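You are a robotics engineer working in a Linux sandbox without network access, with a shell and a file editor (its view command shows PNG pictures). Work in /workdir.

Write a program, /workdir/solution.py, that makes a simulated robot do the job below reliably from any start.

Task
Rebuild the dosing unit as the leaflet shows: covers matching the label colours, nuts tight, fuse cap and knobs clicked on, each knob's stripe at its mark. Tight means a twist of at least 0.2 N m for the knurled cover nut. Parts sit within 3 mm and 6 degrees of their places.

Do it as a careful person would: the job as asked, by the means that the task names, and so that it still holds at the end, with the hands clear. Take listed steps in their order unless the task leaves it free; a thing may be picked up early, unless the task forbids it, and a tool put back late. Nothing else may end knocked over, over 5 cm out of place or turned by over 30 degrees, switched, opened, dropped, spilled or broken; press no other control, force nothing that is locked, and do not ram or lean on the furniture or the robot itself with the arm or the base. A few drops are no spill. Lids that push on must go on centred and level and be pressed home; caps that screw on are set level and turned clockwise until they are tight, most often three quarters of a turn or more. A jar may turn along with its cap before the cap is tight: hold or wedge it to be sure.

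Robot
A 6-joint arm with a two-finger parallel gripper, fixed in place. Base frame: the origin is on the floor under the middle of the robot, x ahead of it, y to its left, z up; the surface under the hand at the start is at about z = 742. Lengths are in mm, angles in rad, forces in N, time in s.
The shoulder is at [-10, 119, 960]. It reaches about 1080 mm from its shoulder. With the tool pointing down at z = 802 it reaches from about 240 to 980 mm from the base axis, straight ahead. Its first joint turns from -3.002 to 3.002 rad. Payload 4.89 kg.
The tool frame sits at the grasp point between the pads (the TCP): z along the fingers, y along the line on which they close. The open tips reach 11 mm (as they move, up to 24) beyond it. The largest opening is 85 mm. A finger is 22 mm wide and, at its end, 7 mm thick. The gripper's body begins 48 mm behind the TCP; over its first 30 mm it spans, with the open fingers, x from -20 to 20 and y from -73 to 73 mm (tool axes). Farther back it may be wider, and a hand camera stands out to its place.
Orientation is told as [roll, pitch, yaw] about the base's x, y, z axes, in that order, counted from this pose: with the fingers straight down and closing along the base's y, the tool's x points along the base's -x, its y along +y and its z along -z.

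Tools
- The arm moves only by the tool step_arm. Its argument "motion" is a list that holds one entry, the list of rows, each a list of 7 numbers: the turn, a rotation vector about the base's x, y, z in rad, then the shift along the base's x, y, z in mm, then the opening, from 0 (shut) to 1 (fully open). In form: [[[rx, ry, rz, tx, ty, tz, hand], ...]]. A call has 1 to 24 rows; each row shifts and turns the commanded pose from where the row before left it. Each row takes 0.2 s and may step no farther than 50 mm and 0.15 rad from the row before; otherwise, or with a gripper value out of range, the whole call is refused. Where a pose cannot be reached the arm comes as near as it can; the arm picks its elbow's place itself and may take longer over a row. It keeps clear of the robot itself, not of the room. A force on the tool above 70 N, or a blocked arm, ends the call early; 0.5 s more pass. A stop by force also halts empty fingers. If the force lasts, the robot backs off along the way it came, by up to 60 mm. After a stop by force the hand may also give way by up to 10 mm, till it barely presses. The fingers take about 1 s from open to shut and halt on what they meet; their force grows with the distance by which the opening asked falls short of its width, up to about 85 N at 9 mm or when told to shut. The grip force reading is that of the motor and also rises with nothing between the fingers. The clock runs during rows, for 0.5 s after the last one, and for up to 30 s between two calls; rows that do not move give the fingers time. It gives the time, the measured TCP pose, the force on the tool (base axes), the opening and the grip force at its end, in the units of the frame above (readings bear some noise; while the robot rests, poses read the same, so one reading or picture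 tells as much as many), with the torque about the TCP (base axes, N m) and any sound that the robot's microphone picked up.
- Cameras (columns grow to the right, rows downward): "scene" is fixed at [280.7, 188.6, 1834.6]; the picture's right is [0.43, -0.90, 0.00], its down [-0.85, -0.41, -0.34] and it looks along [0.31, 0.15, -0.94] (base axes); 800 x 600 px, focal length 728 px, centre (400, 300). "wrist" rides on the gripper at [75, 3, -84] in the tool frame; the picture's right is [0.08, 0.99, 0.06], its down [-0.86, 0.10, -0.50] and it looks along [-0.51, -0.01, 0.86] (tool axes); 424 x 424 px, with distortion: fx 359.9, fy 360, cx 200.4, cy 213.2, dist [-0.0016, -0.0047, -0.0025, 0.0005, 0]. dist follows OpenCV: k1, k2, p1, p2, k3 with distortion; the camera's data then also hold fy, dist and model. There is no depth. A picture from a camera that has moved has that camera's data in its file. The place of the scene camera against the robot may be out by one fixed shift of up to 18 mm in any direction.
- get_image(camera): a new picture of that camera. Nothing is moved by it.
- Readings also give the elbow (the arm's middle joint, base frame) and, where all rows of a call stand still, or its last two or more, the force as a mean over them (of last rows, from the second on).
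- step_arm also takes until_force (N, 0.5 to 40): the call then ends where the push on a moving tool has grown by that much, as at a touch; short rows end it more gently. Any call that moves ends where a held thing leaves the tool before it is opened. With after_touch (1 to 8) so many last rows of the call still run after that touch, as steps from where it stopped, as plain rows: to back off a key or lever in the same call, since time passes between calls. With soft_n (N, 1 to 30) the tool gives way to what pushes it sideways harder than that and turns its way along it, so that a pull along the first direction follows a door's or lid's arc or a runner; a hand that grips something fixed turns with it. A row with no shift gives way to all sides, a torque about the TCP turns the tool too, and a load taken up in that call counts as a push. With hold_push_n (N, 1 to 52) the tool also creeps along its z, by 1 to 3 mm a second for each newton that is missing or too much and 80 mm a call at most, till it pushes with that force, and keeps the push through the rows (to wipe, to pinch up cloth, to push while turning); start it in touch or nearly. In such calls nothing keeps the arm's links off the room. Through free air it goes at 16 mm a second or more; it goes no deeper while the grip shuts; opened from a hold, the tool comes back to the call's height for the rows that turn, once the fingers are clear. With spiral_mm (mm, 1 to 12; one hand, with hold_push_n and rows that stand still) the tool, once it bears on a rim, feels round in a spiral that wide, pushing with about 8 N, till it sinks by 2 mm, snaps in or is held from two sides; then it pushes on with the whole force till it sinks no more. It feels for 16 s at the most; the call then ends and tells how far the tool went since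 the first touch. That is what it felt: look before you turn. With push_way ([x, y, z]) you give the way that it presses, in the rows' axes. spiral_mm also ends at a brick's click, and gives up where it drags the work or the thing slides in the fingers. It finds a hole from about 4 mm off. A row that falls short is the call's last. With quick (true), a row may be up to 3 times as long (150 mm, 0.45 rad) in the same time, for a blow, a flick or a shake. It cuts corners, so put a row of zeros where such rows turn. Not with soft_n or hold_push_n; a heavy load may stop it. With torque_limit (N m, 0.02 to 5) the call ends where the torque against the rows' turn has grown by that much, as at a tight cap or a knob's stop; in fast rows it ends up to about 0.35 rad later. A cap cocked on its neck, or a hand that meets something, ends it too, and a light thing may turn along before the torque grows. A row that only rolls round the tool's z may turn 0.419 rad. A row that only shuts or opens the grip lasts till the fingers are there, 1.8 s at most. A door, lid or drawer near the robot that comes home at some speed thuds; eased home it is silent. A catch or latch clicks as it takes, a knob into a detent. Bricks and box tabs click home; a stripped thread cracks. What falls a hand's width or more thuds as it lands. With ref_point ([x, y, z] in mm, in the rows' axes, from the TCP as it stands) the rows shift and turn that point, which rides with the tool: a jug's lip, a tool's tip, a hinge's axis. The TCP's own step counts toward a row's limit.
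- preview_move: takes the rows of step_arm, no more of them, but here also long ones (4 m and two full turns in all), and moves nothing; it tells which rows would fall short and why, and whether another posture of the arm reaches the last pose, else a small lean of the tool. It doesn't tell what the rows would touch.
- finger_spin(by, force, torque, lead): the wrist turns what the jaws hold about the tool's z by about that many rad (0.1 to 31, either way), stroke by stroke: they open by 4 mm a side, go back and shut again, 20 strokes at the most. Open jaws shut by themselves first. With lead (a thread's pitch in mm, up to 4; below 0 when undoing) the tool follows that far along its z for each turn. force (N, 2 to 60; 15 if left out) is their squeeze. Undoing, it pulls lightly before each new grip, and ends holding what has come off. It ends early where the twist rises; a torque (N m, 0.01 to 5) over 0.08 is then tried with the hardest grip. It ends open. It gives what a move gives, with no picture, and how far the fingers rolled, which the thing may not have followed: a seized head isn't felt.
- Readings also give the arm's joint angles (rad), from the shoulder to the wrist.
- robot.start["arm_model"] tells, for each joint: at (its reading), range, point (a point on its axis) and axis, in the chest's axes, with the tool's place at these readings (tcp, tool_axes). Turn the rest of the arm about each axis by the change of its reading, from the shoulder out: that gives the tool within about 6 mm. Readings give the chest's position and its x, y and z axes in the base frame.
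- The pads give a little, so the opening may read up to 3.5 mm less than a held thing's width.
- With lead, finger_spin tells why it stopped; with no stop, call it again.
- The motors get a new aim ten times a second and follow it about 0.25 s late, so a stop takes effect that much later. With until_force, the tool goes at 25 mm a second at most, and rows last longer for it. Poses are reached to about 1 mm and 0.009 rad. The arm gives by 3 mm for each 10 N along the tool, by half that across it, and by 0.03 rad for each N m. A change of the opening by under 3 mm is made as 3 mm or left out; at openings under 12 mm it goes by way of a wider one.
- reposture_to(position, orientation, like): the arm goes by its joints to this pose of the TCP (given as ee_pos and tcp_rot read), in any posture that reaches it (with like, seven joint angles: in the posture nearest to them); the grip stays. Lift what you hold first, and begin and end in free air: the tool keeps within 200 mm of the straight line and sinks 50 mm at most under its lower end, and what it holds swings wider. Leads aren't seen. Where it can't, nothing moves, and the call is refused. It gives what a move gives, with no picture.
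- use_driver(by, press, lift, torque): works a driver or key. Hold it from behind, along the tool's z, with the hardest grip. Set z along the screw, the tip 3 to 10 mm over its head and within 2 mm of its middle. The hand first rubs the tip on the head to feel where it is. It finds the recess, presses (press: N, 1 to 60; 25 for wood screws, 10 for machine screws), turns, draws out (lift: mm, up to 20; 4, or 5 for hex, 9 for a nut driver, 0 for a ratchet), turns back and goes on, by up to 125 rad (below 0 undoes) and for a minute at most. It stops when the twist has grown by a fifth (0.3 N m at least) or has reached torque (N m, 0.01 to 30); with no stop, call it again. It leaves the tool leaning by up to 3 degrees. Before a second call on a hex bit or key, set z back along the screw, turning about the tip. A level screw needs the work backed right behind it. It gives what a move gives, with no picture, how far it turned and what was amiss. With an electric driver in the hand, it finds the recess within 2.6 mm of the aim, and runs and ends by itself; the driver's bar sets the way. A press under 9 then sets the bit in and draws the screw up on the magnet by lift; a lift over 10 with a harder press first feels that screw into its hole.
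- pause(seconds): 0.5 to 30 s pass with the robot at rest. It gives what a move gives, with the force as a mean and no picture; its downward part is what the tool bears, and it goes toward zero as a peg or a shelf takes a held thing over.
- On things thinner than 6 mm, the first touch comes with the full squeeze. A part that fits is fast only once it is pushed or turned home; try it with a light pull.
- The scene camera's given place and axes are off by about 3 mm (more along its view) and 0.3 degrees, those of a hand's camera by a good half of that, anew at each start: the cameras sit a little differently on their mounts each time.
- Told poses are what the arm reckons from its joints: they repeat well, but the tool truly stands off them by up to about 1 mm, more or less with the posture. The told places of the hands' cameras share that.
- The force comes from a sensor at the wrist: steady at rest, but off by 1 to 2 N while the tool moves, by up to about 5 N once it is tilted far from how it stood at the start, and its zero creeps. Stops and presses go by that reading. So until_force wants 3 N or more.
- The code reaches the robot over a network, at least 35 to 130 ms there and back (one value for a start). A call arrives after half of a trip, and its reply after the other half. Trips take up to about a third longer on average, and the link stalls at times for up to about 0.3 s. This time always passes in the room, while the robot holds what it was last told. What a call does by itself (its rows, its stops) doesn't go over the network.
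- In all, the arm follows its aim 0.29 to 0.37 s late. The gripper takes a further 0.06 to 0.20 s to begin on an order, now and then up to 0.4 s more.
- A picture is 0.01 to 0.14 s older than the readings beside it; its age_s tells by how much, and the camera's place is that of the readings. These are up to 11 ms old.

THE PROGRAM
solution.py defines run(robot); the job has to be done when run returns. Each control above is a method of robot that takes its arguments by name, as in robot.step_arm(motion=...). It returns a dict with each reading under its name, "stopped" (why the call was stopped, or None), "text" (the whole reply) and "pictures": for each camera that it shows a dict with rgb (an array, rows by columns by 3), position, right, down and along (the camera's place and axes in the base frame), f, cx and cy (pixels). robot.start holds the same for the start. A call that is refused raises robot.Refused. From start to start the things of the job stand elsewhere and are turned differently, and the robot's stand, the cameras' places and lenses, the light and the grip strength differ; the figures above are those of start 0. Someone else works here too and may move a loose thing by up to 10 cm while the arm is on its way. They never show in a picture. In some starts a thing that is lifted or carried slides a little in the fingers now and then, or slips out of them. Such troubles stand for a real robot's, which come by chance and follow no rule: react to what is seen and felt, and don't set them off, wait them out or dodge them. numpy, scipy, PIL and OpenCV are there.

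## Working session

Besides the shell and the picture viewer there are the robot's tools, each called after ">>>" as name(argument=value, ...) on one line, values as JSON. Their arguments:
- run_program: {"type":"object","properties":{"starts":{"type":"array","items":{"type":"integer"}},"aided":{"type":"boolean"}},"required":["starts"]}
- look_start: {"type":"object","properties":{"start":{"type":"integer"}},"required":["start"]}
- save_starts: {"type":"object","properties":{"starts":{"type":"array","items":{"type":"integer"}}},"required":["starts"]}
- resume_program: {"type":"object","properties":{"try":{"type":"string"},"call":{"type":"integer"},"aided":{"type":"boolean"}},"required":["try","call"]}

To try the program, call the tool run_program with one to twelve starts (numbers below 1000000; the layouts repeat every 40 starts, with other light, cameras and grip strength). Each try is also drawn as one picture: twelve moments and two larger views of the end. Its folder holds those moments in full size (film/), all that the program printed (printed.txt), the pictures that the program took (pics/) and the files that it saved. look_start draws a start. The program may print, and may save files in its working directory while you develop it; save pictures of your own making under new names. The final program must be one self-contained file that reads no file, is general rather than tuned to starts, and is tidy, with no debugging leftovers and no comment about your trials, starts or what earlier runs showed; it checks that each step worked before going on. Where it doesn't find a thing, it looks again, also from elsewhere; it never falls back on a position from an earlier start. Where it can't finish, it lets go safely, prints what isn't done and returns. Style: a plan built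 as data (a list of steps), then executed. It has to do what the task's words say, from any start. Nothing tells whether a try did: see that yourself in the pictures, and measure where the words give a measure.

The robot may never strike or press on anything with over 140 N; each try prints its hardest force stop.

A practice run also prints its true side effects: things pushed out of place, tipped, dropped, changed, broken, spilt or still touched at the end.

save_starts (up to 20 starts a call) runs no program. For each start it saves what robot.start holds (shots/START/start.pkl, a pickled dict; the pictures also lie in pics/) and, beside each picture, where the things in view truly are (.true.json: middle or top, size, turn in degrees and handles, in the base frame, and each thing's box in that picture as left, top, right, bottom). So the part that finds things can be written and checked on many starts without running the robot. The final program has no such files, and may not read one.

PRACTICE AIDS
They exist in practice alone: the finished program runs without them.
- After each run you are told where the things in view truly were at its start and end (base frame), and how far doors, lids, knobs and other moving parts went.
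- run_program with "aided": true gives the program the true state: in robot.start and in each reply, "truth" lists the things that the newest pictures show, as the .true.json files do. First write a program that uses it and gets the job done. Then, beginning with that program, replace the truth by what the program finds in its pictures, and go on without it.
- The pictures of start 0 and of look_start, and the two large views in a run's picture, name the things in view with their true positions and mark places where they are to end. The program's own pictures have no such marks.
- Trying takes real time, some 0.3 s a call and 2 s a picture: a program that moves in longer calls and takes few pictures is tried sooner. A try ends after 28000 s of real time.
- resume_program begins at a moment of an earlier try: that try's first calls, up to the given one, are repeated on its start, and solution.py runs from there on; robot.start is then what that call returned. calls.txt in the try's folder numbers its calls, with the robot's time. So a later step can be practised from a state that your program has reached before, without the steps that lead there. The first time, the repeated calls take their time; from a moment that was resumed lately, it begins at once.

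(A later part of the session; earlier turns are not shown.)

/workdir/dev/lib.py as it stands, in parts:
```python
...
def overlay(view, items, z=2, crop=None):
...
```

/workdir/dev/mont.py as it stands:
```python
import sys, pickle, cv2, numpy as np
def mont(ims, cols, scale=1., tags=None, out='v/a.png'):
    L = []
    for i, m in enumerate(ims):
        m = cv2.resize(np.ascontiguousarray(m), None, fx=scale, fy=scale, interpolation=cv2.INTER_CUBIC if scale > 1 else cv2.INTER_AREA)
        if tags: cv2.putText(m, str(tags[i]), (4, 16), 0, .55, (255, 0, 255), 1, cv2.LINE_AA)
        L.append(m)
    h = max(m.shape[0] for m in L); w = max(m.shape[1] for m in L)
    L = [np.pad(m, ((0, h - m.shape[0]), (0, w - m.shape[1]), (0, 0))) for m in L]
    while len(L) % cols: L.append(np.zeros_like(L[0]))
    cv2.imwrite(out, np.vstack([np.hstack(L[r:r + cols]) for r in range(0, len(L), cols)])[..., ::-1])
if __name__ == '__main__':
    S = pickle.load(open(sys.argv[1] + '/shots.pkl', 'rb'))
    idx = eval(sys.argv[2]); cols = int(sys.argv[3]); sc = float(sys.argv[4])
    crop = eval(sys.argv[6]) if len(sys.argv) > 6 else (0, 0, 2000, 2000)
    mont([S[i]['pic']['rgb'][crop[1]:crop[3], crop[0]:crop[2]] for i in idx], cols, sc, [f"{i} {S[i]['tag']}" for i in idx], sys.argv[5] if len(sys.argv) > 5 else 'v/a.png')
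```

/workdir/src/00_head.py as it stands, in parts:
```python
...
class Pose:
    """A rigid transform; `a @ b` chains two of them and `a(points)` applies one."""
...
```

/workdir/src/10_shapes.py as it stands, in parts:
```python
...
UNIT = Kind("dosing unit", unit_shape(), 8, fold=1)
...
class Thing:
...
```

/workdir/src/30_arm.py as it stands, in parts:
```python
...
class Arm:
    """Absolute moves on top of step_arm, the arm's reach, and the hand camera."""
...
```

>>> run_program(starts=[1,2,15,37], aided=true)

```text
start 1: the program ran to its end; ended at 55 s after 30 calls; force stops 0; side effects: none; picture: runs/007_start1/film.png
truly, at the start (base frame, mm): white dosing unit middle [621.0, 375.0, 775.0], turned 165.0 degrees; cream squeeze tube middle [611.0, 777.0, 747.0], turned 89.0 degrees; orange roller hub middle [623.0, 624.0, 749.0], turned 73.0 degrees; red pump cover middle [730.0, 652.0, 747.0], turned -132.0 degrees; cream squeeze tube middle [651.0, 683.0, 747.0], turned -173.0 degrees; orange roller hub middle [522.0, 782.0, 749.0], turned -151.0 degrees; blue pump cover middle [733.0, 782.0, 747.0], turned -134.0 degrees; cream squeeze tube middle [760.0, 157.0, 747.0], turned 10.0 degrees; orange roller hub middle [883.0, 99.0, 749.0], turned 80.0 degrees; yellow pump cover middle [859.0, 194.0, 747.0], turned 29.0 degrees; ceramic fuse middle [716.0, 9.0, 754.0], turned 35.0 degrees; knurled cover nut middle [556.0, 720.0, 743.0], turned 25.0 degrees; knurled cover nut middle [531.0, 676.0, 743.0], turned -178.0 degrees; black speed knob middle [793.0, 79.0, 744.0], turned -12.0 degrees; knurled cover nut middle [525.0, 636.0, 743.0], turned 25.0 degrees; knurled cover nut middle [651.0, 166.0, 743.0], turned 167.0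 degrees
truly, at the end (base frame, mm): white dosing unit middle [621.0, 375.0, 775.0], turned 165.0 degrees; cream squeeze tube middle [611.0, 777.0, 747.0], turned 89.0 degrees; orange roller hub middle [623.0, 624.0, 749.0], turned 73.0 degrees; red pump cover middle [730.0, 652.0, 747.0], turned -132.0 degrees; cream squeeze tube middle [651.0, 683.0, 747.0], turned -173.0 degrees; orange roller hub middle [522.0, 782.0, 749.0], turned -151.0 degrees; blue pump cover middle [733.0, 782.0, 747.0], turned -134.0 degrees; cream squeeze tube middle [760.0, 157.0, 747.0], turned 10.0 degrees; orange roller hub middle [883.0, 99.0, 749.0], turned 80.0 degrees; yellow pump cover middle [859.0, 194.0, 747.0], turned 29.0 degrees; ceramic fuse middle [716.0, 9.0, 754.0], turned 35.0 degrees; knurled cover nut middle [556.0, 720.0, 743.0], turned 25.0 degrees; knurled cover nut middle [531.0, 676.0, 743.0], turned -178.0 degrees; black speed knob middle [793.0, 79.0, 744.0], turned -12.0 degrees; knurled cover nut middle [525.0, 636.0, 743.0], turned 25.0 degrees; knurled cover nut middle [651.0, 166.0, 743.0], turned 167.0 degrees

start 2: the program ran to its end; ended at 82 s after 42 calls; force stops 0; side effects: none; picture: runs/007_start2/film.png
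truly, at the start (base frame, mm): white dosing unit middle [643.0, 274.0, 788.0], turned -20.0 degrees; cream squeeze tube middle [775.0, 715.0, 759.0], turned 93.0 degrees; orange roller hub middle [673.0, 540.0, 761.0], turned -5.0 degrees; red pump cover middle [663.0, 728.0, 759.0], turned -128.0 degrees; cream squeeze tube middle [838.0, 32.0, 759.0], turned -41.0 degrees; orange roller hub middle [555.0, 731.0, 761.0], turned -31.0 degrees; blue pump cover middle [762.0, 573.0, 759.0], turned -119.0 degrees; cream squeeze tube middle [705.0, 57.0, 759.0], turned -64.0 degrees; orange roller hub middle [814.0, -65.0, 761.0], turned -177.0 degrees; yellow pump cover middle [664.0, 630.0, 759.0], turned 40.0 degrees; ceramic fuse middle [633.0, -86.0, 766.0], turned -123.0 degrees; knurled cover nut middle [578.0, 636.0, 755.0], turned -67.0 degrees; knurled cover nut middle [568.0, 584.0, 755.0], turned -178.0 degrees; black speed knob middle [754.0, -5.0, 756.0], turned 14.0 degrees; knurled cover nut middle [603.0, 543.0, 755.0], turned -171.0 degrees; knurled cover nut middle [536.0, 80.0, 751.0], turned -58.0 degrees
truly, at the end (base frame, mm): white dosing unit middle [643.0, 274.0, 788.0], turned -20.0 degrees; cream squeeze tube middle [775.0, 715.0, 759.0], turned 93.0 degrees; orange roller hub middle [673.0, 540.0, 761.0], turned -5.0 degrees; red pump cover middle [663.0, 728.0, 759.0], turned -128.0 degrees; cream squeeze tube middle [838.0, 32.0, 759.0], turned -41.0 degrees; orange roller hub middle [555.0, 731.0, 761.0], turned -31.0 degrees; blue pump cover middle [762.0, 573.0, 759.0], turned -119.0 degrees; cream squeeze tube middle [705.0, 57.0, 759.0], turned -64.0 degrees; orange roller hub middle [814.0, -65.0, 761.0], turned -177.0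 degrees; yellow pump cover middle [664.0, 630.0, 759.0], turned 40.0 degrees; ceramic fuse middle [633.0, -86.0, 766.0], turned -123.0 degrees; knurled cover nut middle [578.0, 636.0, 755.0], turned -67.0 degrees; knurled cover nut middle [568.0, 584.0, 755.0], turned -178.0 degrees; black speed knob middle [754.0, -5.0, 756.0], turned 14.0 degrees; knurled cover nut middle [603.0, 543.0, 755.0], turned -171.0 degrees; knurled cover nut middle [536.0, 80.0, 751.0], turned -58.0 degrees

start 15: the program ran to its end; ended at 63 s after 34 calls; force stops 0; side effects: none; picture: runs/007_start15/film.png
truly, at the start (base frame, mm): white dosing unit middle [744.0, 151.0, 782.0], turned 166.0 degrees; cream squeeze tube middle [900.0, 515.0, 751.0], turned 114.0 degrees; orange roller hub middle [778.0, 364.0, 754.0], turned 20.0 degrees; red pump cover middle [687.0, -80.0, 751.0], turned 59.0 degrees; cream squeeze tube middle [824.0, 428.0, 751.0], turned 172.0 degrees; orange roller hub middle [700.0, 545.0, 754.0], turned 14.0 degrees; blue pump cover middle [902.0, 386.0, 751.0], turned -30.0 degrees; cream squeeze tube middle [784.0, -110.0, 751.0], turned 125.0 degrees; orange roller hub middle [776.0, -196.0, 754.0], turned -64.0 degrees; yellow pump cover middle [801.0, 544.0, 751.0], turned 175.0 degrees; ceramic fuse middle [532.0, -185.0, 759.0], turned 117.0 degrees; knurled cover nut middle [710.0, 474.0, 747.0], turned 80.0 degrees; knurled cover nut middle [711.0, 429.0, 747.0], turned 53.0 degrees; black speed knob middle [693.0, -157.0, 749.0], turned -141.0 degrees; knurled cover nut middle [711.0, 377.0, 747.0], turned -103.0 degrees; knurled cover nut middle [506.0, -6.0, 743.0], turned 165.0 degrees
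truly, at the end (base frame, mm): white dosing unit middle [744.0, 151.0, 782.0], turned 166.0 degrees; cream squeeze tube middle [900.0, 515.0, 751.0], turned 114.0 degrees; orange roller hub middle [778.0, 364.0, 754.0], turned 20.0 degrees; red pump cover middle [687.0, -80.0, 751.0], turned 59.0 degrees; cream squeeze tube middle [824.0, 428.0, 751.0], turned 172.0 degrees; orange roller hub middle [700.0, 545.0, 754.0], turned 14.0 degrees; blue pump cover middle [902.0, 386.0, 751.0], turned -30.0 degrees; cream squeeze tube middle [784.0, -110.0, 751.0], turned 125.0 degrees; yellow pump cover middle [801.0, 544.0, 751.0], turned 175.0 degrees; ceramic fuse middle [532.0, -185.0, 759.0], turned 117.0 degrees; knurled cover nut middle [710.0, 474.0, 747.0], turned 80.0 degrees; knurled cover nut middle [711.0, 429.0, 747.0], turned 53.0 degrees; black speed knob middle [693.0, -157.0, 749.0], turned -141.0 degrees; knurled cover nut middle [711.0, 377.0, 747.0], turned -103.0 degrees; knurled cover nut middle [506.0, -6.0, 743.0], turned 165.0 degrees; black speed knob middle [697.0, -243.0, 749.0], turned -96.0 degrees

start 37: the program ran to its end; ended at 73 s after 40 calls; force stops 0; side effects: none; picture: runs/007_start37/film.png
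truly, at the start (base frame, mm): white dosing unit middle [485.0, 348.0, 790.0], turned 164.0 degrees; cream squeeze tube middle [637.0, 700.0, 761.0], turned -15.0 degrees; orange roller hub middle [531.0, 606.0, 763.0], turned 81.0 degrees; red pump cover middle [635.0, 791.0, 761.0], turned 171.0 degrees; cream squeeze tube middle [531.0, 692.0, 761.0], turned 19.0 degrees; orange roller hub middle [428.0, 772.0, 763.0], turned -179.0 degrees; blue pump cover middle [495.0, 783.0, 761.0], turned 92.0 degrees; cream squeeze tube middle [637.0, 114.0, 760.0], turned -28.0 degrees; orange roller hub middle [738.0, 41.0, 763.0], turned -82.0 degrees; yellow pump cover middle [741.0, 127.0, 760.0], turned 114.0 degrees; ceramic fuse middle [457.0, -80.0, 751.0], turned 99.0 degrees; knurled cover nut middle [440.0, 718.0, 757.0], turned -139.0 degrees; knurled cover nut middle [439.0, 675.0, 757.0], turned -131.0 degrees; black speed knob middle [675.0, 56.0, 758.0], turned -37.0 degrees; knurled cover nut middle [439.0, 610.0, 757.0], turned 167.0 degrees; knurled cover nut middle [512.0, 71.0, 757.0], turned -178.0 degrees
truly, at the end (base frame, mm): white dosing unit middle [485.0, 348.0, 790.0], turned 164.0 degrees; cream squeeze tube middle [637.0, 700.0, 761.0], turned -15.0 degrees; orange roller hub middle [531.0, 606.0, 763.0], turned 81.0 degrees; red pump cover middle [635.0, 791.0, 761.0], turned 171.0 degrees; cream squeeze tube middle [531.0, 692.0, 761.0], turned 19.0 degrees; orange roller hub middle [428.0, 772.0, 763.0], turned -179.0 degrees; blue pump cover middle [495.0, 783.0, 761.0], turned 92.0 degrees; cream squeeze tube middle [637.0, 114.0, 760.0], turned -28.0 degrees; orange roller hub middle [738.0, 41.0, 763.0], turned -82.0 degrees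; yellow pump cover middle [741.0, 127.0, 760.0], turned 114.0 degrees; ceramic fuse middle [457.0, -80.0, 751.0], turned 99.0 degrees; knurled cover nut middle [440.0, 718.0, 757.0], turned -139.0 degrees; knurled cover nut middle [439.0, 675.0, 757.0], turned -131.0 degrees; black speed knob middle [675.0, 56.0, 758.0], turned -37.0 degrees; knurled cover nut middle [439.0, 610.0, 757.0], turned 167.0 degrees; knurled cover nut middle [512.0, 71.0, 757.0], turned -178.0 degrees
```

```bash
cd /workdir; grep -hE "^(unit|calib|real)" runs/007_start*/printed.txt; cat >> dev/lib.py <<'EOF'
class Run:
    """A recorded try."""
    def __init__(s, d):
        s.dir = d; D = pickle.load(open(d + '/log.pkl', 'rb')); s.log, s.notes = D['log'], D['notes']
        s.start = s.reply(0); s.arm = Arm(s); s.pics = []; w = 85
        for e in s.log:
            w = e['reply'].get('width', w)
            if e['n'] and 'wrist' in e['reply']['pictures']: s.pics.append(e['n']); e['width'] = w
        for n in s.notes:
            if n[0] == 'calib':
                s.arm.mount = Pose(n[1], n[2]); s.unit = Thing(UNIT, Pose(n[3], n[4]), n[5], 'deck'); s.scale = n[5]; s.table = n[3][2] - 60 * n[5]
        s.truth = s.start.get('truth')
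    def reply(s, n):
        r = dict(s.log[n]['reply']); r['pictures'] = {c: dict(p, rgb=cv2.imread(f'{s.dir}/pics/{n:03d}_{c}.png')[..., ::-1]) for c, p in r['pictures'].items()}
        return r
    def picture(s, n): return dict(s.reply(n)['pictures']['wrist'], width=s.log[n].get('width', 85))
    def view(s, n): return s.arm.view(s.picture(n))
    def by(s, who): return [n for n in s.pics if who in s.log[n]['who']]
EOF
cat > dev/t.py <<'EOF'
from lib import *
r=Run('runs/007_start37')
ns=r.by('sweep')
mont([overlay(r.view(n),[r.unit],1) for n in ns],5,.75,ns)
EOF
python3 dev/t.py
```

```text
unit 0.8379718419801852 [620.74 369.96 799.57] 0.9026134306039809
calib 0.848028435696198 [619.98 372.92 787.94] 0.9230534698325616 [ 1.33 -1.6   2.05] [-0.    0.   -0.01]
calib 0.8547338484483501 [619.97 372.91 787.98] 0.9223018782686272 [-0.07  0.    0.17] [ 0.  0. -0.]
calib 0.8550850305200305 [619.96 372.91 787.99] 0.9222202276703686 [-0.05  0.02  0.  ] [ 0.  0. -0.]
real 35 cpu 4
unit 0.8481742762255088 [742.76 144.67 803.72] 0.9768521011388832
calib 0.8452340779314687 [743.5  149.81 796.22] 1.0021531486323827 [ 2.44 -0.78 -1.56] [-0.  0.  0.]
calib 0.8535289553636225 [743.5  149.82 796.21] 1.0029228818307616 [ 0.04  0.04 -0.19] [ 0. -0.  0.]
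calib 0.8553241893591833 [743.5  149.81 796.22] 1.002481411376311 [0.03 0.04 0.11] [ 0. -0.  0.]
real 39 cpu 4
unit 0.8730261392732291 [645.63 277.68 796.98] 0.9416459646084627
calib 0.8530004358781881 [644.49 276.29 801.81] 0.9421504317141663 [-0.24  1.65 -4.44] [ 0. -0. -0.]
calib 0.8569159199184384 [644.49 276.29 801.83] 0.9446952499156014 [ 0.04  0.07 -0.68] [ 0. -0. -0.]
calib 0.8582353592596816 [644.49 276.29 801.85] 0.9456433380856668 [ 0.02  0.01 -0.26] [-0. -0.  0.]
real 50 cpu 4
unit 0.8752827982992041 [483.59 347.7  802.34] 0.956705189151181
calib 0.8238717172380672 [484.39 346.36 803.84] 0.9478189243442495 [-1.76 -0.48  2.07] [-0.  0. -0.]
calib 0.8334933168178917 [484.39 346.36 803.86] 0.9463839058993088 [-0.07  0.03  0.34] [ 0.  0. -0.]
calib 0.8335115983424577 [484.39 346.36 803.89] 0.945860629202572 [-0.08  0.08  0.1 ] [ 0.  0. -0.]
real 46 cpu 4[ WARN:0@0.401] global loadsave.cpp:275 findDecoder imread_('runs/007_start37/pics/014_wrist.png'): can't open/read file: check file path/integrity
Traceback (most recent call last):
  File "/workdir/dev/t.py", line 4, in <module>
    mont([overlay(r.view(n),[r.unit],1) for n in ns],5,.75,ns)
                  ~~~~~~^^^
  File "/workdir/dev/lib.py", line 62, in view
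    def view(s, n): return s.arm.view(s.picture(n))
                                      ~~~~~~~~~^^^
  File "/workdir/dev/lib.py", line 61, in picture
    def picture(s, n): return dict(s.reply(n)['pictures']['wrist'], width=s.log[n].get('width', 85))
                                   ~~~~~~~^^^
  File "/workdir/dev/lib.py", line 59, in reply
    r = dict(s.log[n]['reply']); r['pictures'] = {c: dict(p, rgb=cv2.imread(f'{s.dir}/pics/{n:03d}_{c}.png')[..., ::-1]) for c, p in r['pictures'].items()}
                                                                 ~~~~~~~~~~~~~~~~~~~~~~~~~~~~~~~~~~~~~~~~~~~^^^^^^^^^^^
TypeError: 'NoneType' object is not subscriptable
```

View /workdir/v/a.png

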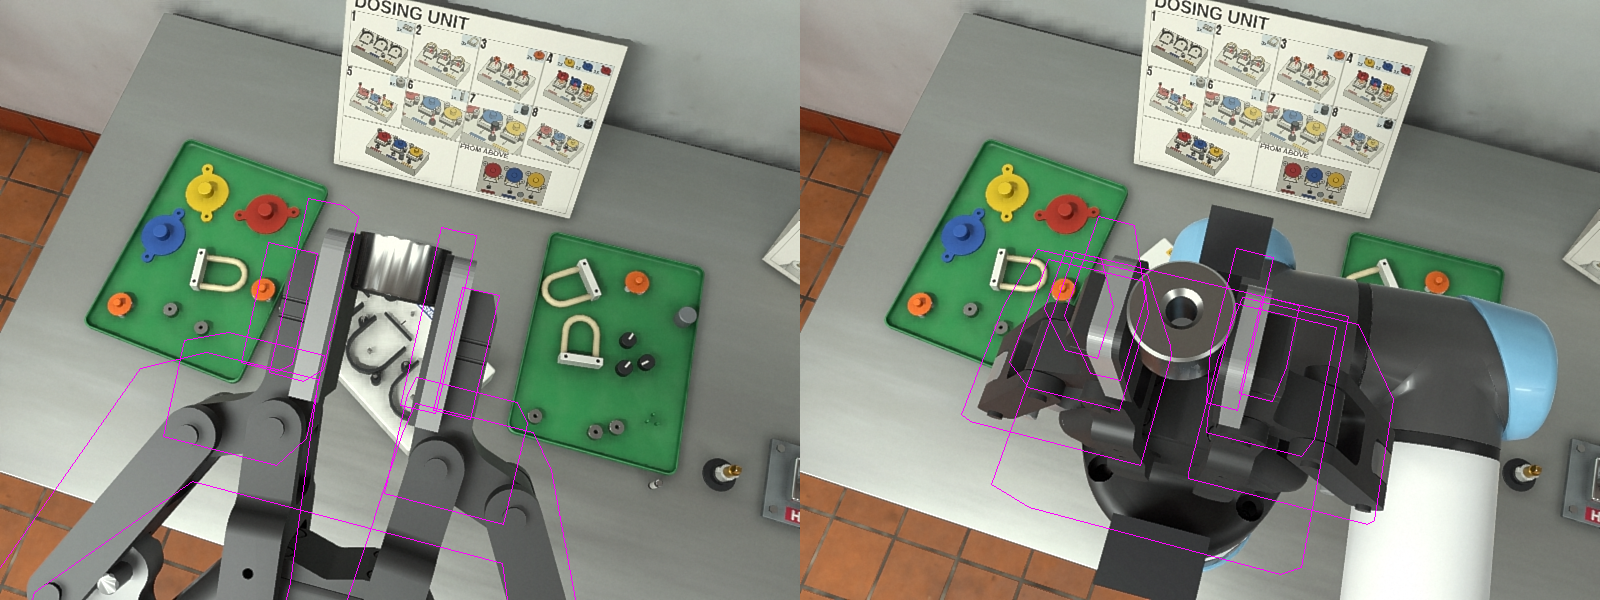

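```bash
cd /workdir && ls -la . src dev runs && cat build.sh && cat src/00_head.py src/10_shapes.py
```

```text
.:
total 80
drwxr-xr-x 10 agent agent  4096 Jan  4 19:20 .
drwxr-xr-x 22 root  root   4096 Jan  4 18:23 ..
drwxr-xr-x  2 agent agent  4096 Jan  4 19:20 __pycache__
-rwxr-xr-x  1 agent agent   306 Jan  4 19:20 build.sh
drwxr-xr-x  2 agent agent  4096 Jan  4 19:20 dev
drwxr-xr-x  2 agent agent  4096 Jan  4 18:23 pics
drwxr-xr-x  9 agent agent  4096 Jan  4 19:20 runs
drwxr-xr-x 62 agent agent  4096 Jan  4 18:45 shots
-rw-r--r--  1 agent agent 33939 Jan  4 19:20 solution.py
drwxr-xr-x  2 agent agent  4096 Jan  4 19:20 src
drwxr-xr-x  3 agent agent  4096 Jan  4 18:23 start0
drwxr-xr-x  2 agent agent  4096 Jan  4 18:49 v

dev:
total 56
drwxr-xr-x  2 agent agent 4096 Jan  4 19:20 .
drwxr-xr-x 10 agent agent 4096 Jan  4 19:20 ..
-rw-r--r--  1 agent agent 2240 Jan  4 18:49 base.py
-rw-r--r--  1 agent agent 2139 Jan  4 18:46 e1.py
-rw-r--r--  1 agent agent 2952 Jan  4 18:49 e2.py
-rw-r--r--  1 agent agent  202 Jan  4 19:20 e3.py
-rw-r--r--  1 agent agent 2963 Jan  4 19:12 fit_parts.py
-rw-r--r--  1 agent agent 2325 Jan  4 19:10 fit_unit.py
-rw-r--r--  1 agent agent  278 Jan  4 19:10 fix0.pkl
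-rw-r--r--  1 agent agent 4293 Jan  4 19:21 lib.py
-rw-r--r--  1 agent agent 1110 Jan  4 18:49 mont.py
-rw-r--r--  1 agent agent  120 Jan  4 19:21 t.py
-rw-r--r--  1 agent agent 2009 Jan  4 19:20 wrap.py

runs:
total 36
drwxr-xr-x  9 agent agent 4096 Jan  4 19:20 .
drwxr-xr-x 10 agent agent 4096 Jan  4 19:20 ..
drwxr-xr-x  3 agent agent 4096 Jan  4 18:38 003_start24
drwxr-xr-x  4 agent agent 4096 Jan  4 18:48 005_start0
drwxr-xr-x  4 agent agent 4096 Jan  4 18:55 006_start0
drwxr-xr-x  4 agent agent 4096 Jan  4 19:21 007_start1
drwxr-xr-x  4 agent agent 4096 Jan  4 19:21 007_start15
drwxr-xr-x  4 agent agent 4096 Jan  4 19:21 007_start2
drwxr-xr-x  4 agent agent 4096 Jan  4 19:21 007_start37

src:
total 48
drwxr-xr-x  2 agent agent  4096 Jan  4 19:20 .
drwxr-xr-x 10 agent agent  4096 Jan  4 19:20 ..
-rw-r--r--  1 agent agent  2260 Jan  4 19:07 00_head.py
-rw-r--r--  1 agent agent  6875 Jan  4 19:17 10_shapes.py
-rw-r--r--  1 agent agent 12892 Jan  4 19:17 20_view.py
-rw-r--r--  1 agent agent  5823 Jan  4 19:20 30_arm.py
-rw-r--r--  1 agent agent  3866 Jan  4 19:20 40_cell.py
#!/bin/bash
# build.sh [extra files...]: join src/*.py and the extras into solution.py
cd /workdir; python3 - "$@" <<'PY'
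import glob, sys
open('solution.py','w').write('\n\n\n'.join(open(f).read().strip('\n') for f in sorted(glob.glob('src/*.py'))+sys.argv[1:])+'\n')
PY
python3 -m py_compile solution.py
"""Rebuild the dosing unit: tubes, hubs, covers, nuts, fuse, fuse cap and knobs.

Things are found by fitting the outlines of simple solid models to the hand camera's
pictures. Lengths are in mm, angles in rad; model lengths are nominal and are multiplied
by the scale that is measured on the unit.
"""
from dataclasses import dataclass, field, replace

import cv2
import numpy as np
from scipy import ndimage
from scipy.spatial.transform import Rotation

# ------------------------------------------------------------------------------ geometry

UP = np.array([0.0, 0.0, 1.0])
FINGERS_DOWN = np.diag([-1.0, 1.0, -1.0])


def turn(vector):
    return cv2.Rodrigues(np.asarray(vector, float))[0]


def turn_vector(matrix):
    return Rotation.from_matrix(matrix).as_rotvec()


def yawed(angle):
    return turn(UP * angle)


def wrap(angle, period=2 * np.pi):
    return (angle + period / 2) % period - period / 2


def heading(angle):
    return np.array([np.cos(angle), np.sin(angle), 0.0])


def bearing(vector):
    return np.arctan2(vector[1], vector[0])


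def norm(vectors):
    return np.linalg.norm(vectors, axis=-1)


def unit_vector(vectors):
    return vectors / np.maximum(norm(vectors), 1e-9)[..., None]


def at_height(point, z):
    return np.array([point[0], point[1], z], float)


class Pose:
    """A rigid transform; `a @ b` chains two of them and `a(points)` applies one."""

    def __init__(self, p=(0, 0, 0), R=np.eye(3)):
        self.p, self.R = np.array(p, float), np.array(R, float)

    def __call__(self, points):
        return np.asarray(points, float) @ self.R.T + self.p

    def __matmul__(self, other):
        return Pose(self(other.p), self.R @ other.R)

    def inverse(self):
        return Pose(-self.p @ self.R, self.R.T)

    def shifted(self, offset):
        return Pose(self.p + offset, self.R)

    def raised_to(self, z):
        return Pose(at_height(self.p, z), self.R)

    def nudged(self, step):
        """Shift by step[:3] and turn by step[3:6], both in the outer frame's axes."""
        return Pose(self.p + step[:3], turn(step[3:6]) @ self.R)

    @property
    def yaw(self):
        return bearing(self.R[:, 0])

    @property
    def tilt(self):
        return np.arccos(np.clip(self.R[2, 2], -1, 1))
# -------------------------------------------------------------------------------- models

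# Nominal colours. They only tell which way the colour steps across an edge; zero stands
# for a surface that may look lighter or darker than what is beside it.
PAINTS = {
    "unknown": (0, 0, 0), "steel": (0, 0, 0), "chrome": (0, 0, 0), "face": (0, 0, 0),
    "tray": (45, 120, 65), "deck": (205, 205, 205), "white": (200, 200, 200),
    "dark": (50, 50, 55), "hole": (5, 5, 5), "grey": (115, 120, 125),
    "cream": (215, 195, 160), "orange": (230, 110, 35), "red": (200, 50, 45),
    "blue": (45, 95, 190), "yellow": (225, 190, 35), "label": (150, 110, 80),
}
PAINT_NAMES = list(PAINTS)
PAINT_COLOURS = np.array(list(PAINTS.values()), float)


def disc(radius, z, x=0.0, y=0.0, corners=32):
    a = np.arange(corners) * 2 * np.pi / corners
    return np.c_[x + radius * np.cos(a), y + radius * np.sin(a), np.full(corners, z)]


def cylinder(radius, z0, z1, x=0.0, y=0.0, corners=32):
    return np.vstack([disc(radius, z0, x, y, corners), disc(radius, z1, x, y, corners)])


def prism(corners, z0, z1):
    return np.array([[x, y, z] for x, y in corners for z in (z0, z1)], float)


def box(x0, x1, y0, y1, z0, z1):
    return prism([(x0, y0), (x1, y0), (x1, y1), (x0, y1)], z0, z1)


class Shape:
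    """A thing as a list of convex solids, each (corner points, paint)."""

    def __init__(self, solids):
        self.solids = solids
        self.points = np.vstack([points for points, _ in solids])
        self.starts = np.cumsum([0] + [len(points) for points, _ in solids])
        self.paints = np.array([PAINT_NAMES.index(paint) for _, paint in solids])
        self.middles = np.array([points.mean(0) for points, _ in solids])
        self.bases = np.array([points[:, 2].min() for points, _ in solids]).round(1)
        self.thick = np.array([np.ptp(points[:, 2]) > 0 for points, _ in solids])


# The unit's frame lies in the middle of its deck, with y from the labels to the pumps.
DECK_HEIGHT = 60.0
BAYS = (-96.0, 0.0, 96.0)
PUMP_Y, KNOB_Y, LABEL_Y = 30.0, -58.0, -80.5
HOLDER_X = 48.0
STUD_RADIUS, STUD_ANGLE = 46.0, np.radians(-30)
TRAY_FLOOR, TRAY_RIM = 4.0, 12.0


def stud_place(bay, side):
    return (np.array([bay, PUMP_Y, 0]) + side * STUD_RADIUS * heading(STUD_ANGLE))[:2]


def u_path(radius, leg_end, pieces):
    """Corners (x, y, outward direction) of a U whose bend lies around the origin."""
    bend = [(radius * np.cos(a), radius * np.sin(a), a) for a in np.linspace(0, np.pi, pieces + 1)]
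    return [(radius, leg_end, 0.0), *bend, (-radius, leg_end, np.pi)]


def unit_shape():
    solids = [(cylinder(13.9, 0, 13.6, HOLDER_X, KNOB_Y), "dark"),
              (cylinder(9.9, 13.6, 23, HOLDER_X, KNOB_Y), "dark")]
    for bay in BAYS:
        outer, inner = ([(bay + x, PUMP_Y + y) for x, y, _ in u_path(radius, -42.1, 8)]
                        for radius in (35.9, 31.25))
        solids += [(prism(outer[i:i + 2] + inner[i:i + 2], 0, 15.6), "dark") for i in range(10)]
        solids += [(box(bay - 29.6, bay + 29.6, -29.5, -26, 0, 8.5), "dark"),
                   (box(bay - 1.1, bay + 1.1, -44, -34, 0, 0), "dark"),
                   (box(bay - 31.95, bay + 31.95, LABEL_Y - 6.45, LABEL_Y + 6.45, 0, 0), "label")]
        for side in (-1, 1):
            solids += [(cylinder(7.9, 0, 15.8, *stud_place(bay, side)), "dark"),
                       (cylinder(3, 21.5, 31, *stud_place(bay, side), 12), "steel")]
    return Shape(solids)


def tray_shape():
    corners = [disc(8, TRAY_RIM, x, y, 16) for x in (-162, 162) for y in (-117, 117)]
    return Shape([(np.vstack(corners), "tray")])


def tube_shape():
    a = np.arange(12) * np.pi / 6
    rings = [[x, y, 5] + 5 * (np.outer(np.cos(a), heading(out)) + np.outer(np.sin(a), UP))
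             for x, y, out in u_path(25.1, -43.5, 6)]
    return Shape([(np.vstack(rings[i:i + 2]), "cream") for i in range(8)]
                 + [(box(-32.7, 32.7, -54.9, -43.5, z, 23.3), "white") for z in (0, 11)]
                 + [(disc(3.1, 23.5, x, -49.2, 12), "dark") for x in (-25, 25)])


def hub_shape():
    rollers = [(cylinder(5.4, 1.3, 13, x, y, 16), "white") for x, y, _ in disc(14, 0, corners=4)]
    return Shape(rollers + [(cylinder(19, 13, 15), "orange"), (cylinder(5.8, 15, 26), "orange"),
                            (disc(4.9, 27), "face")])


def cover_shape(colour):
    solids = [(cylinder(36.6, 0, 4.7, corners=48), colour), (box(-46, 46, -8, 8, 0, 4.7), colour),
              (cylinder(12, 5, 21), colour), (disc(11.8, 20.8), "face")]
    for x in (-STUD_RADIUS, STUD_RADIUS):
        solids += [(cylinder(9.5, 0, 4.7, x), colour), (disc(3.4, 4.7, x, 0, 12), "face")]
    return Shape(solids)


def nut_shape():
    return Shape([(cylinder(11, 0.4, 13), "chrome"), (disc(10.9, 13.2), "steel"),
                  (disc(3.2, 13.3, corners=16), "hole")])


def knob_shape():
    return Shape([(cylinder(11.95, 0.3, 16.4), "dark"),
                  (box(-1.4, 1.4, 0, 11.3, 16.8, 16.8), "white")])


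def cap_shape():
    return Shape([(cylinder(13.9, 0.3, 27.8), "grey"), (disc(13.8, 27.9), "steel")])


def fuse_shape():
    return Shape([(cylinder(5.15, 0.5, 9, corners=16), "chrome"),
                  (cylinder(5, 9, 29, corners=16), "white"),
                  (cylinder(5.15, 29, 37.3, corners=16), "chrome"),
                  (disc(5, 37.5, corners=16), "steel")])


@dataclass(frozen=True, eq=False)
class Kind:
    name: str
    shape: Shape
    level: float                # height of the edges by which it is searched for
    fold: int = 0               # turns about its axis that look alike; 0 for a round thing
    radius: float = 0.0
    height: float = 0.0
    hold: tuple = (0, 0, 0)     # the point midway between the finger tips
    width: float = 0.0          # between the pads


UNIT = Kind("dosing unit", unit_shape(), 8, fold=1)
TRAY = Kind("tray", tray_shape(), TRAY_RIM, fold=2)
TUBE = Kind("tube", tube_shape(), 5, 1, 55, 23.5, (0, -49.2, 11), 11.5)
HUB = Kind("hub", hub_shape(), 14, 4, 19.5, 27, (0, 0, 17), 12)
COVERS = {colour: Kind(f"{colour} cover", cover_shape(colour), 3, 2, 55.5, 22, (0, 0, 7.5), 24)
          for colour in ("red", "blue", "yellow")}
NUT = Kind("nut", nut_shape(), 13.2, 0, 11, 14, (0, 0, 4), 22)
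FUSE = Kind("fuse", fuse_shape(), 37.5, 0, 5.2, 38, (0, 0, 26), 10.3)
CAP = Kind("fuse cap", cap_shape(), 27.9, 0, 14, 29, (0, 0, 12), 28)
KNOB = Kind("knob", knob_shape(), 16.4, 1, 12, 17, (0, 0, 4), 24)


@dataclass(eq=False)
class Thing:
    kind: Kind
    pose: Pose
    scale: float = 1.0
    ground: str = "unknown"     # the paint that lies behind it
    score: float = 0.0          # share of its outline that the pictures confirm
    shape: Shape = None

    def __post_init__(self):
        self.shape = self.shape or self.kind.shape

    def at(self, points):
        return self.pose(np.multiply(points, self.scale))
```

```bash
cd /workdir && cat src/20_view.py
```

```text
# ------------------------------------------------------------------------------ pictures

def tip_reach(width):
    """How far the finger tips reach beyond the TCP at this opening."""
    return np.sqrt(57.5 ** 2 - (width / 2 - 5.5) ** 2) - 33.0


def hand_boxes(width):
    """The gripper as boxes in the tool frame."""
    tip, half = tip_reach(width), width / 2
    finger = [box(-11, 11, half, half + 7.5, tip - 38, tip),
              box(-7.5, 7.5, half + 7, half + 14.5, tip - 38, tip - 8),
              box(-14, 14, half + 1, half + 33, tip - 60, tip - 39),
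              box(-19.5, 19.5, half + 1, half + 16, tip - 75, tip - 41),
              box(-14, 14, half + 1, min(half + 46, 74), tip - 78, tip - 58)]
    return finger + [part * [1, -1, 1] for part in finger] + [box(-20, 20, -73, 73, -90, -50),
                                                              box(-40, 40, -45, 45, -240, -70)]


def camera_pose(picture):
    axes = np.column_stack([picture["right"], picture["down"], picture["along"]])
    return Pose(picture["position"], Rotation.from_matrix(axes).as_matrix())


def sample(image, pixels, mode=cv2.INTER_LINEAR):
    """The image's values at an (a, b, 2) array of pixel places; zero outside it."""
    return cv2.remap(image, pixels.astype(np.float32), None, mode)


def fill_hull(image, pixels, value):
    hull = cv2.convexHull(np.round(np.clip(pixels, -4e3, 4e3) * 16).astype(np.int32))
    cv2.fillConvexPoly(image, hull, value, cv2.LINE_8, 4)


class View:
    """An undistorted picture, its camera's pose and a mask of the pixels that show the room."""

    def __init__(self, picture, camera, tool=None, width=None):
        self.camera, self.tool = camera, tool
        self.focal = np.array([picture["f"], picture.get("fy", picture["f"])])
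        self.centre = np.array([picture["cx"], picture["cy"]])
        self.rgb = np.asarray(picture["rgb"], np.float32)
        self.free = np.ones(self.rgb.shape[:2], np.uint8)
        if "dist" in picture:
            K = np.array([[self.focal[0], 0, self.centre[0]], [0, self.focal[1], self.centre[1]],
                          [0, 0, 1]])
            grid = cv2.initUndistortRectifyMap(K, np.asarray(picture["dist"], float), None, K,
                                               self.free.shape[::-1], cv2.CV_32FC2)[0]
            self.rgb = sample(self.rgb, grid, cv2.INTER_CUBIC)
            self.free = sample(self.free, grid, cv2.INTER_NEAREST)
        if tool is not None:
            for points in hand_boxes(width):
                fill_hull(self.free, self.project(tool(points)), 0)
        self.free = cv2.erode(self.free, np.ones((7, 7), np.uint8), borderValue=0)
        self.rgb = cv2.GaussianBlur(self.rgb, (0, 0), 0.6)

    def project(self, points, camera=None):
        camera = camera or self.camera
        local = (points - camera.p) @ camera.R
        return local[..., :2] / np.maximum(local[..., 2:], 5.0) * self.focal + self.centre

    def cast(self, pixels, z):
        """Where the rays through these pixels meet the level plane at height z."""
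        flat = (np.asarray(pixels, float) - self.centre) / self.focal
        rays = flat @ self.camera.R[:, :2].T + self.camera.R[:, 2]
        return self.camera.p + rays * (z - self.camera.p[2]) / rays[..., 2:]

    def shows(self, points):
        pixels = self.project(np.atleast_2d(points))[None]
        return sample(self.free, pixels, cv2.INTER_NEAREST)[0] > 0

    def colours(self, points):
        return sample(self.rgb, self.project(np.atleast_2d(points))[None])[0]


# ------------------------------------------------------------------------- outline fitting

@dataclass
class Outline:
    """Sample points on the visible edges of a shape in one view."""
    ends: np.ndarray        # the two model corners between which each sample lies
    share: np.ndarray       # how far along from the first to the second
    normals: np.ndarray     # outward, in the picture
    lengths: np.ndarray     # px of edge that each sample stands for
    inner: np.ndarray       # paint on either side
    outer: np.ndarray

    def points(self, shape):
        a, b = shape.points[self.ends[:, 0]], shape.points[self.ends[:, 1]]
        return a + (b - a) * self.share[:, None]


def trace(view, thing):
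    """Draw the thing back to front and return its visible edges between different paints."""
    shape = thing.shape
    pixels = view.project(thing.at(shape.points))
    eye = thing.pose.inverse()(view.camera.p) / thing.scale
    nearness = -norm(shape.middles[:, :2] - eye[:2])
    order = np.lexsort((nearness, shape.thick, shape.bases))
    layers = np.zeros(np.multiply(view.free.shape, 3), np.uint8)
    ends, ranks = [], []
    for rank, index in enumerate(order, 1):
        first, last = shape.starts[index:index + 2]
        fill_hull(layers, pixels[first:last] * 3, rank)
        hull = first + cv2.convexHull(np.float32(pixels[first:last]), returnPoints=False)[:, 0]
        ends.append(np.c_[hull, np.roll(hull, -1)])
        ranks.append(np.full(len(hull), rank))
    ends, ranks = np.vstack(ends), np.concatenate(ranks)
    spans = pixels[ends[:, 1]] - pixels[ends[:, 0]]
    counts = np.clip(np.ceil(norm(spans) / 4), 1, 80).astype(int)
    edge = np.repeat(np.arange(len(ends)), counts)
    share = (np.arange(len(edge)) - (np.cumsum(counts) - counts)[edge] + 0.5) / counts[edge]
    places = pixels[ends[edge, 0]] + spans[edge] * share[:, None]
    normals = unit_vector(spans[edge][:, ::-1] * [1, -1])
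    sides = places[:, None] + normals[:, None] * np.array([-0.8, 1.2])[:, None]
    seen = sample(layers, sides * 3, cv2.INTER_NEAREST)
    paint = np.r_[PAINT_NAMES.index(thing.ground), shape.paints[order]]
    own, outer = paint[ranks[edge]], paint[seen[:, 1]]
    keep = ((paint[seen[:, 0]] == own) & (outer != own) & (seen[:, 1] < ranks[edge])
            & sample(view.free, sides, cv2.INTER_NEAREST).all(1))
    return Outline(ends[edge][keep], share[keep], normals[keep],
                   (norm(spans) / counts)[edge][keep], own[keep], outer[keep])


def find_edges(view, outline, places, span):
    """Search along each normal; return the offset (px) and the strength of the best edge."""
    steps = np.arange(-span - 1.0, span + 1.01, 0.5)
    line = places[:, None] + outline.normals[:, None] * steps[:, None]
    along = outline.normals[:, None, ::-1] * [1, -1]
    profile = sum(sample(view.rgb, line + along * k) for k in (-1.2, 0, 1.2)) / 3
    fall = profile[:, :-2] - profile[:, 2:]
    inner, outer = PAINT_COLOURS[outline.inner], PAINT_COLOURS[outline.outer]
    known = inner.any(1) & outer.any(1) & (norm(inner - outer) > 60)
    response = np.where(known[:, None], np.einsum("nkc,nc->nk", fall, unit_vector(inner - outer)),
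                        norm(fall))
    before, here, after = response[:, :-2], response[:, 1:-1], response[:, 2:]
    peak = (here >= before) & (here > after) & (here > 0)
    peak &= sample(view.free, line[:, 2:-2], cv2.INTER_NEAREST) > 0
    best = np.argmax(peak * here * np.exp(-0.5 * (steps[2:-2] / span) ** 2), axis=1)
    a, b, c, found = (x[np.arange(len(best)), best] for x in (before, here, after, peak))
    between = 0.25 * (a - c) / np.minimum(a - 2 * b + c, -1e-6)
    return steps[2:-2][best] + between * found, b * found


def freedom(shift=(0, 0, 0), spin=(0, 0, 0), scale=0.0, mount=0.0):
    """How far a fit may move a thing, resize it and correct the camera's mount."""
    return np.r_[shift, spin, scale, mount * np.array([3, 3, 3, 0.005, 0.005, 0.005])]


ON_FLOOR = freedom((8, 8, 0), (0, 0, 0.2))


def adjusted(thing, step):
    """The thing and the mount correction that a vector like those of freedom() stands for."""
    moved = replace(thing, pose=thing.pose.nudged(step), scale=thing.scale + step[6])
    return moved, Pose().nudged(step[7:])


def fit(views, thing, free=ON_FLOOR, spans=(4, 3, 2, 1.5)):
    """Pull the thing's outline onto the pictures' edges, searching ever less far (px).

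    Returns the fitted thing and the correction of the camera's mount.
    """
    axes = np.diag(free)[free > 0]
    x = np.zeros(len(axes))
    score = 0.0
    for span in spans:
        current, mount = adjusted(thing, x @ axes)
        matches, strengths, lengths = [], [], []
        for view in views:
            outline = trace(view, current)
            if len(outline.share):
                points = outline.points(thing.shape)
                places = view.project(current.at(points), view.camera @ mount)
                offsets, strength = find_edges(view, outline, places, span)
                matches.append((view, points, outline.normals,
                                places + outline.normals * offsets[:, None]))
                strengths.append(strength)
                lengths.append(outline.lengths)
        if not matches:
            return replace(thing, score=0.0), Pose()

        def misses(x):
            moved, mount = adjusted(thing, x @ axes)
            return np.concatenate([
                ((view.project(moved.at(points), view.camera @ mount) - edges) * normals).sum(1)
                for view, points, normals, edges in matches])

        strengths, lengths = np.concatenate(strengths), np.concatenate(lengths)
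        miss = misses(x)
        slopes = np.array([(misses(x + step) - miss) / 1e-3 for step in np.eye(len(x)) * 1e-3])
        for _ in range(4 if len(x) else 0):
            weights = lengths * np.minimum(strengths / 15, 1) / (1 + (miss * 3 / span) ** 2) ** 2
            step = -np.linalg.solve(slopes * weights @ slopes.T + 2 * np.eye(len(x)),
                                    slopes * weights @ miss + 2 * x)
            x, miss = x + step, miss + step @ slopes
        hits = np.clip(strengths / 4 - 0.5, 0, 1) * np.exp(-0.5 * (miss / 0.8) ** 2)
        score = hits @ lengths / lengths.sum()
    fitted, mount = adjusted(thing, x @ axes)
    return replace(fitted, score=score), mount


def edge_field(view, grid):
    """Edge directions on a grid of room points, as doubled angles of length up to 1."""
    pixels = view.project(grid)
    stride = np.median(norm(pixels[1:] - pixels[:-1]))
    rgb = sample(cv2.GaussianBlur(view.rgb, (0, 0), max(0.6 * stride, 0.5)), pixels)
    gy, gx = np.gradient(rgb, axis=(0, 1))
    xx, yy, xy = (gx * gx).sum(2), (gy * gy).sum(2), (gx * gy).sum(2)
    gain = sample(view.free, pixels, cv2.INTER_NEAREST) / (xx + yy + 25)
    return (xx - yy) * gain, 2 * xy * gain


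def search(view, thing, reach, cell, yaws=(0.0,), count=1):
    """Slide the thing's outline over a square around it; return the best matches."""
    middle = thing.at([0, 0, thing.kind.level])
    size = int(norm(thing.shape.points[:, :2]).max() * thing.scale / cell) + 4
    ticks = np.arange(-int(reach / cell) - size, int(reach / cell) + size + 1) * cell
    grid = middle + np.dstack([*np.meshgrid(ticks, ticks), np.zeros((len(ticks),) * 2)])
    fields = edge_field(view, grid)
    depth = 1.5 * cell * norm(view.camera.p - middle) / reach
    best, best_yaw = np.zeros(grid.shape[:2]), np.zeros(grid.shape[:2])
    for yaw in yaws:
        turned = replace(thing, pose=Pose(thing.pose.p, yawed(yaw) @ thing.pose.R))
        outline = trace(view, turned)
        if len(outline.share) < 8:
            continue
        points = turned.at(outline.points(thing.shape))
        places = view.project(points)
        flat = view.cast(places, middle[2])
        along = view.cast(places + outline.normals[:, ::-1] * [1, -1], middle[2]) - flat
        angles = 2 * np.arctan2(along[:, 0], -along[:, 1])
        weights = outline.lengths * np.exp(-((points[:, 2] - middle[2]) / depth) ** 2) + 1e-9
        cells = np.clip(np.round((flat - middle) / cell).astype(int) + size, 0, 2 * size)
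        match = 0.0
        for values, wanted in zip(fields, (np.cos(angles), np.sin(angles))):
            kernel = np.zeros((2 * size + 1,) * 2, np.float32)
            np.add.at(kernel, (cells[:, 1], cells[:, 0]), wanted * weights / weights.sum())
            match = match + cv2.filter2D(values, -1, kernel, borderType=cv2.BORDER_CONSTANT)
        best_yaw[match > best] = yaw
        best = np.maximum(best, match)
    best, best_yaw, grid = (x[size:-size, size:-size] for x in (best, best_yaw, grid))
    peaks = np.argwhere((best == ndimage.maximum_filter(best, size // 2 * 2 + 1)) & (best > 0.1))
    found = [replace(thing, score=best[i, j], pose=Pose(
        at_height(grid[i, j], thing.pose.p[2]), yawed(best_yaw[i, j]) @ thing.pose.R))
        for i, j in peaks]
    return sorted(found, key=lambda match: -match.score)[:count]


def best_of(things):
    return max(things, key=lambda thing: thing.score, default=None)


def all_turns(fold, step):
    return np.arange(0, 2 * np.pi / fold - 1e-6, np.radians(step)) if fold else np.zeros(1)


def greenness(rgb):
    return (rgb[..., 1] - np.maximum(rgb[..., 0], 0.9 * rgb[..., 2])) / (rgb[..., 1] + 10)
```

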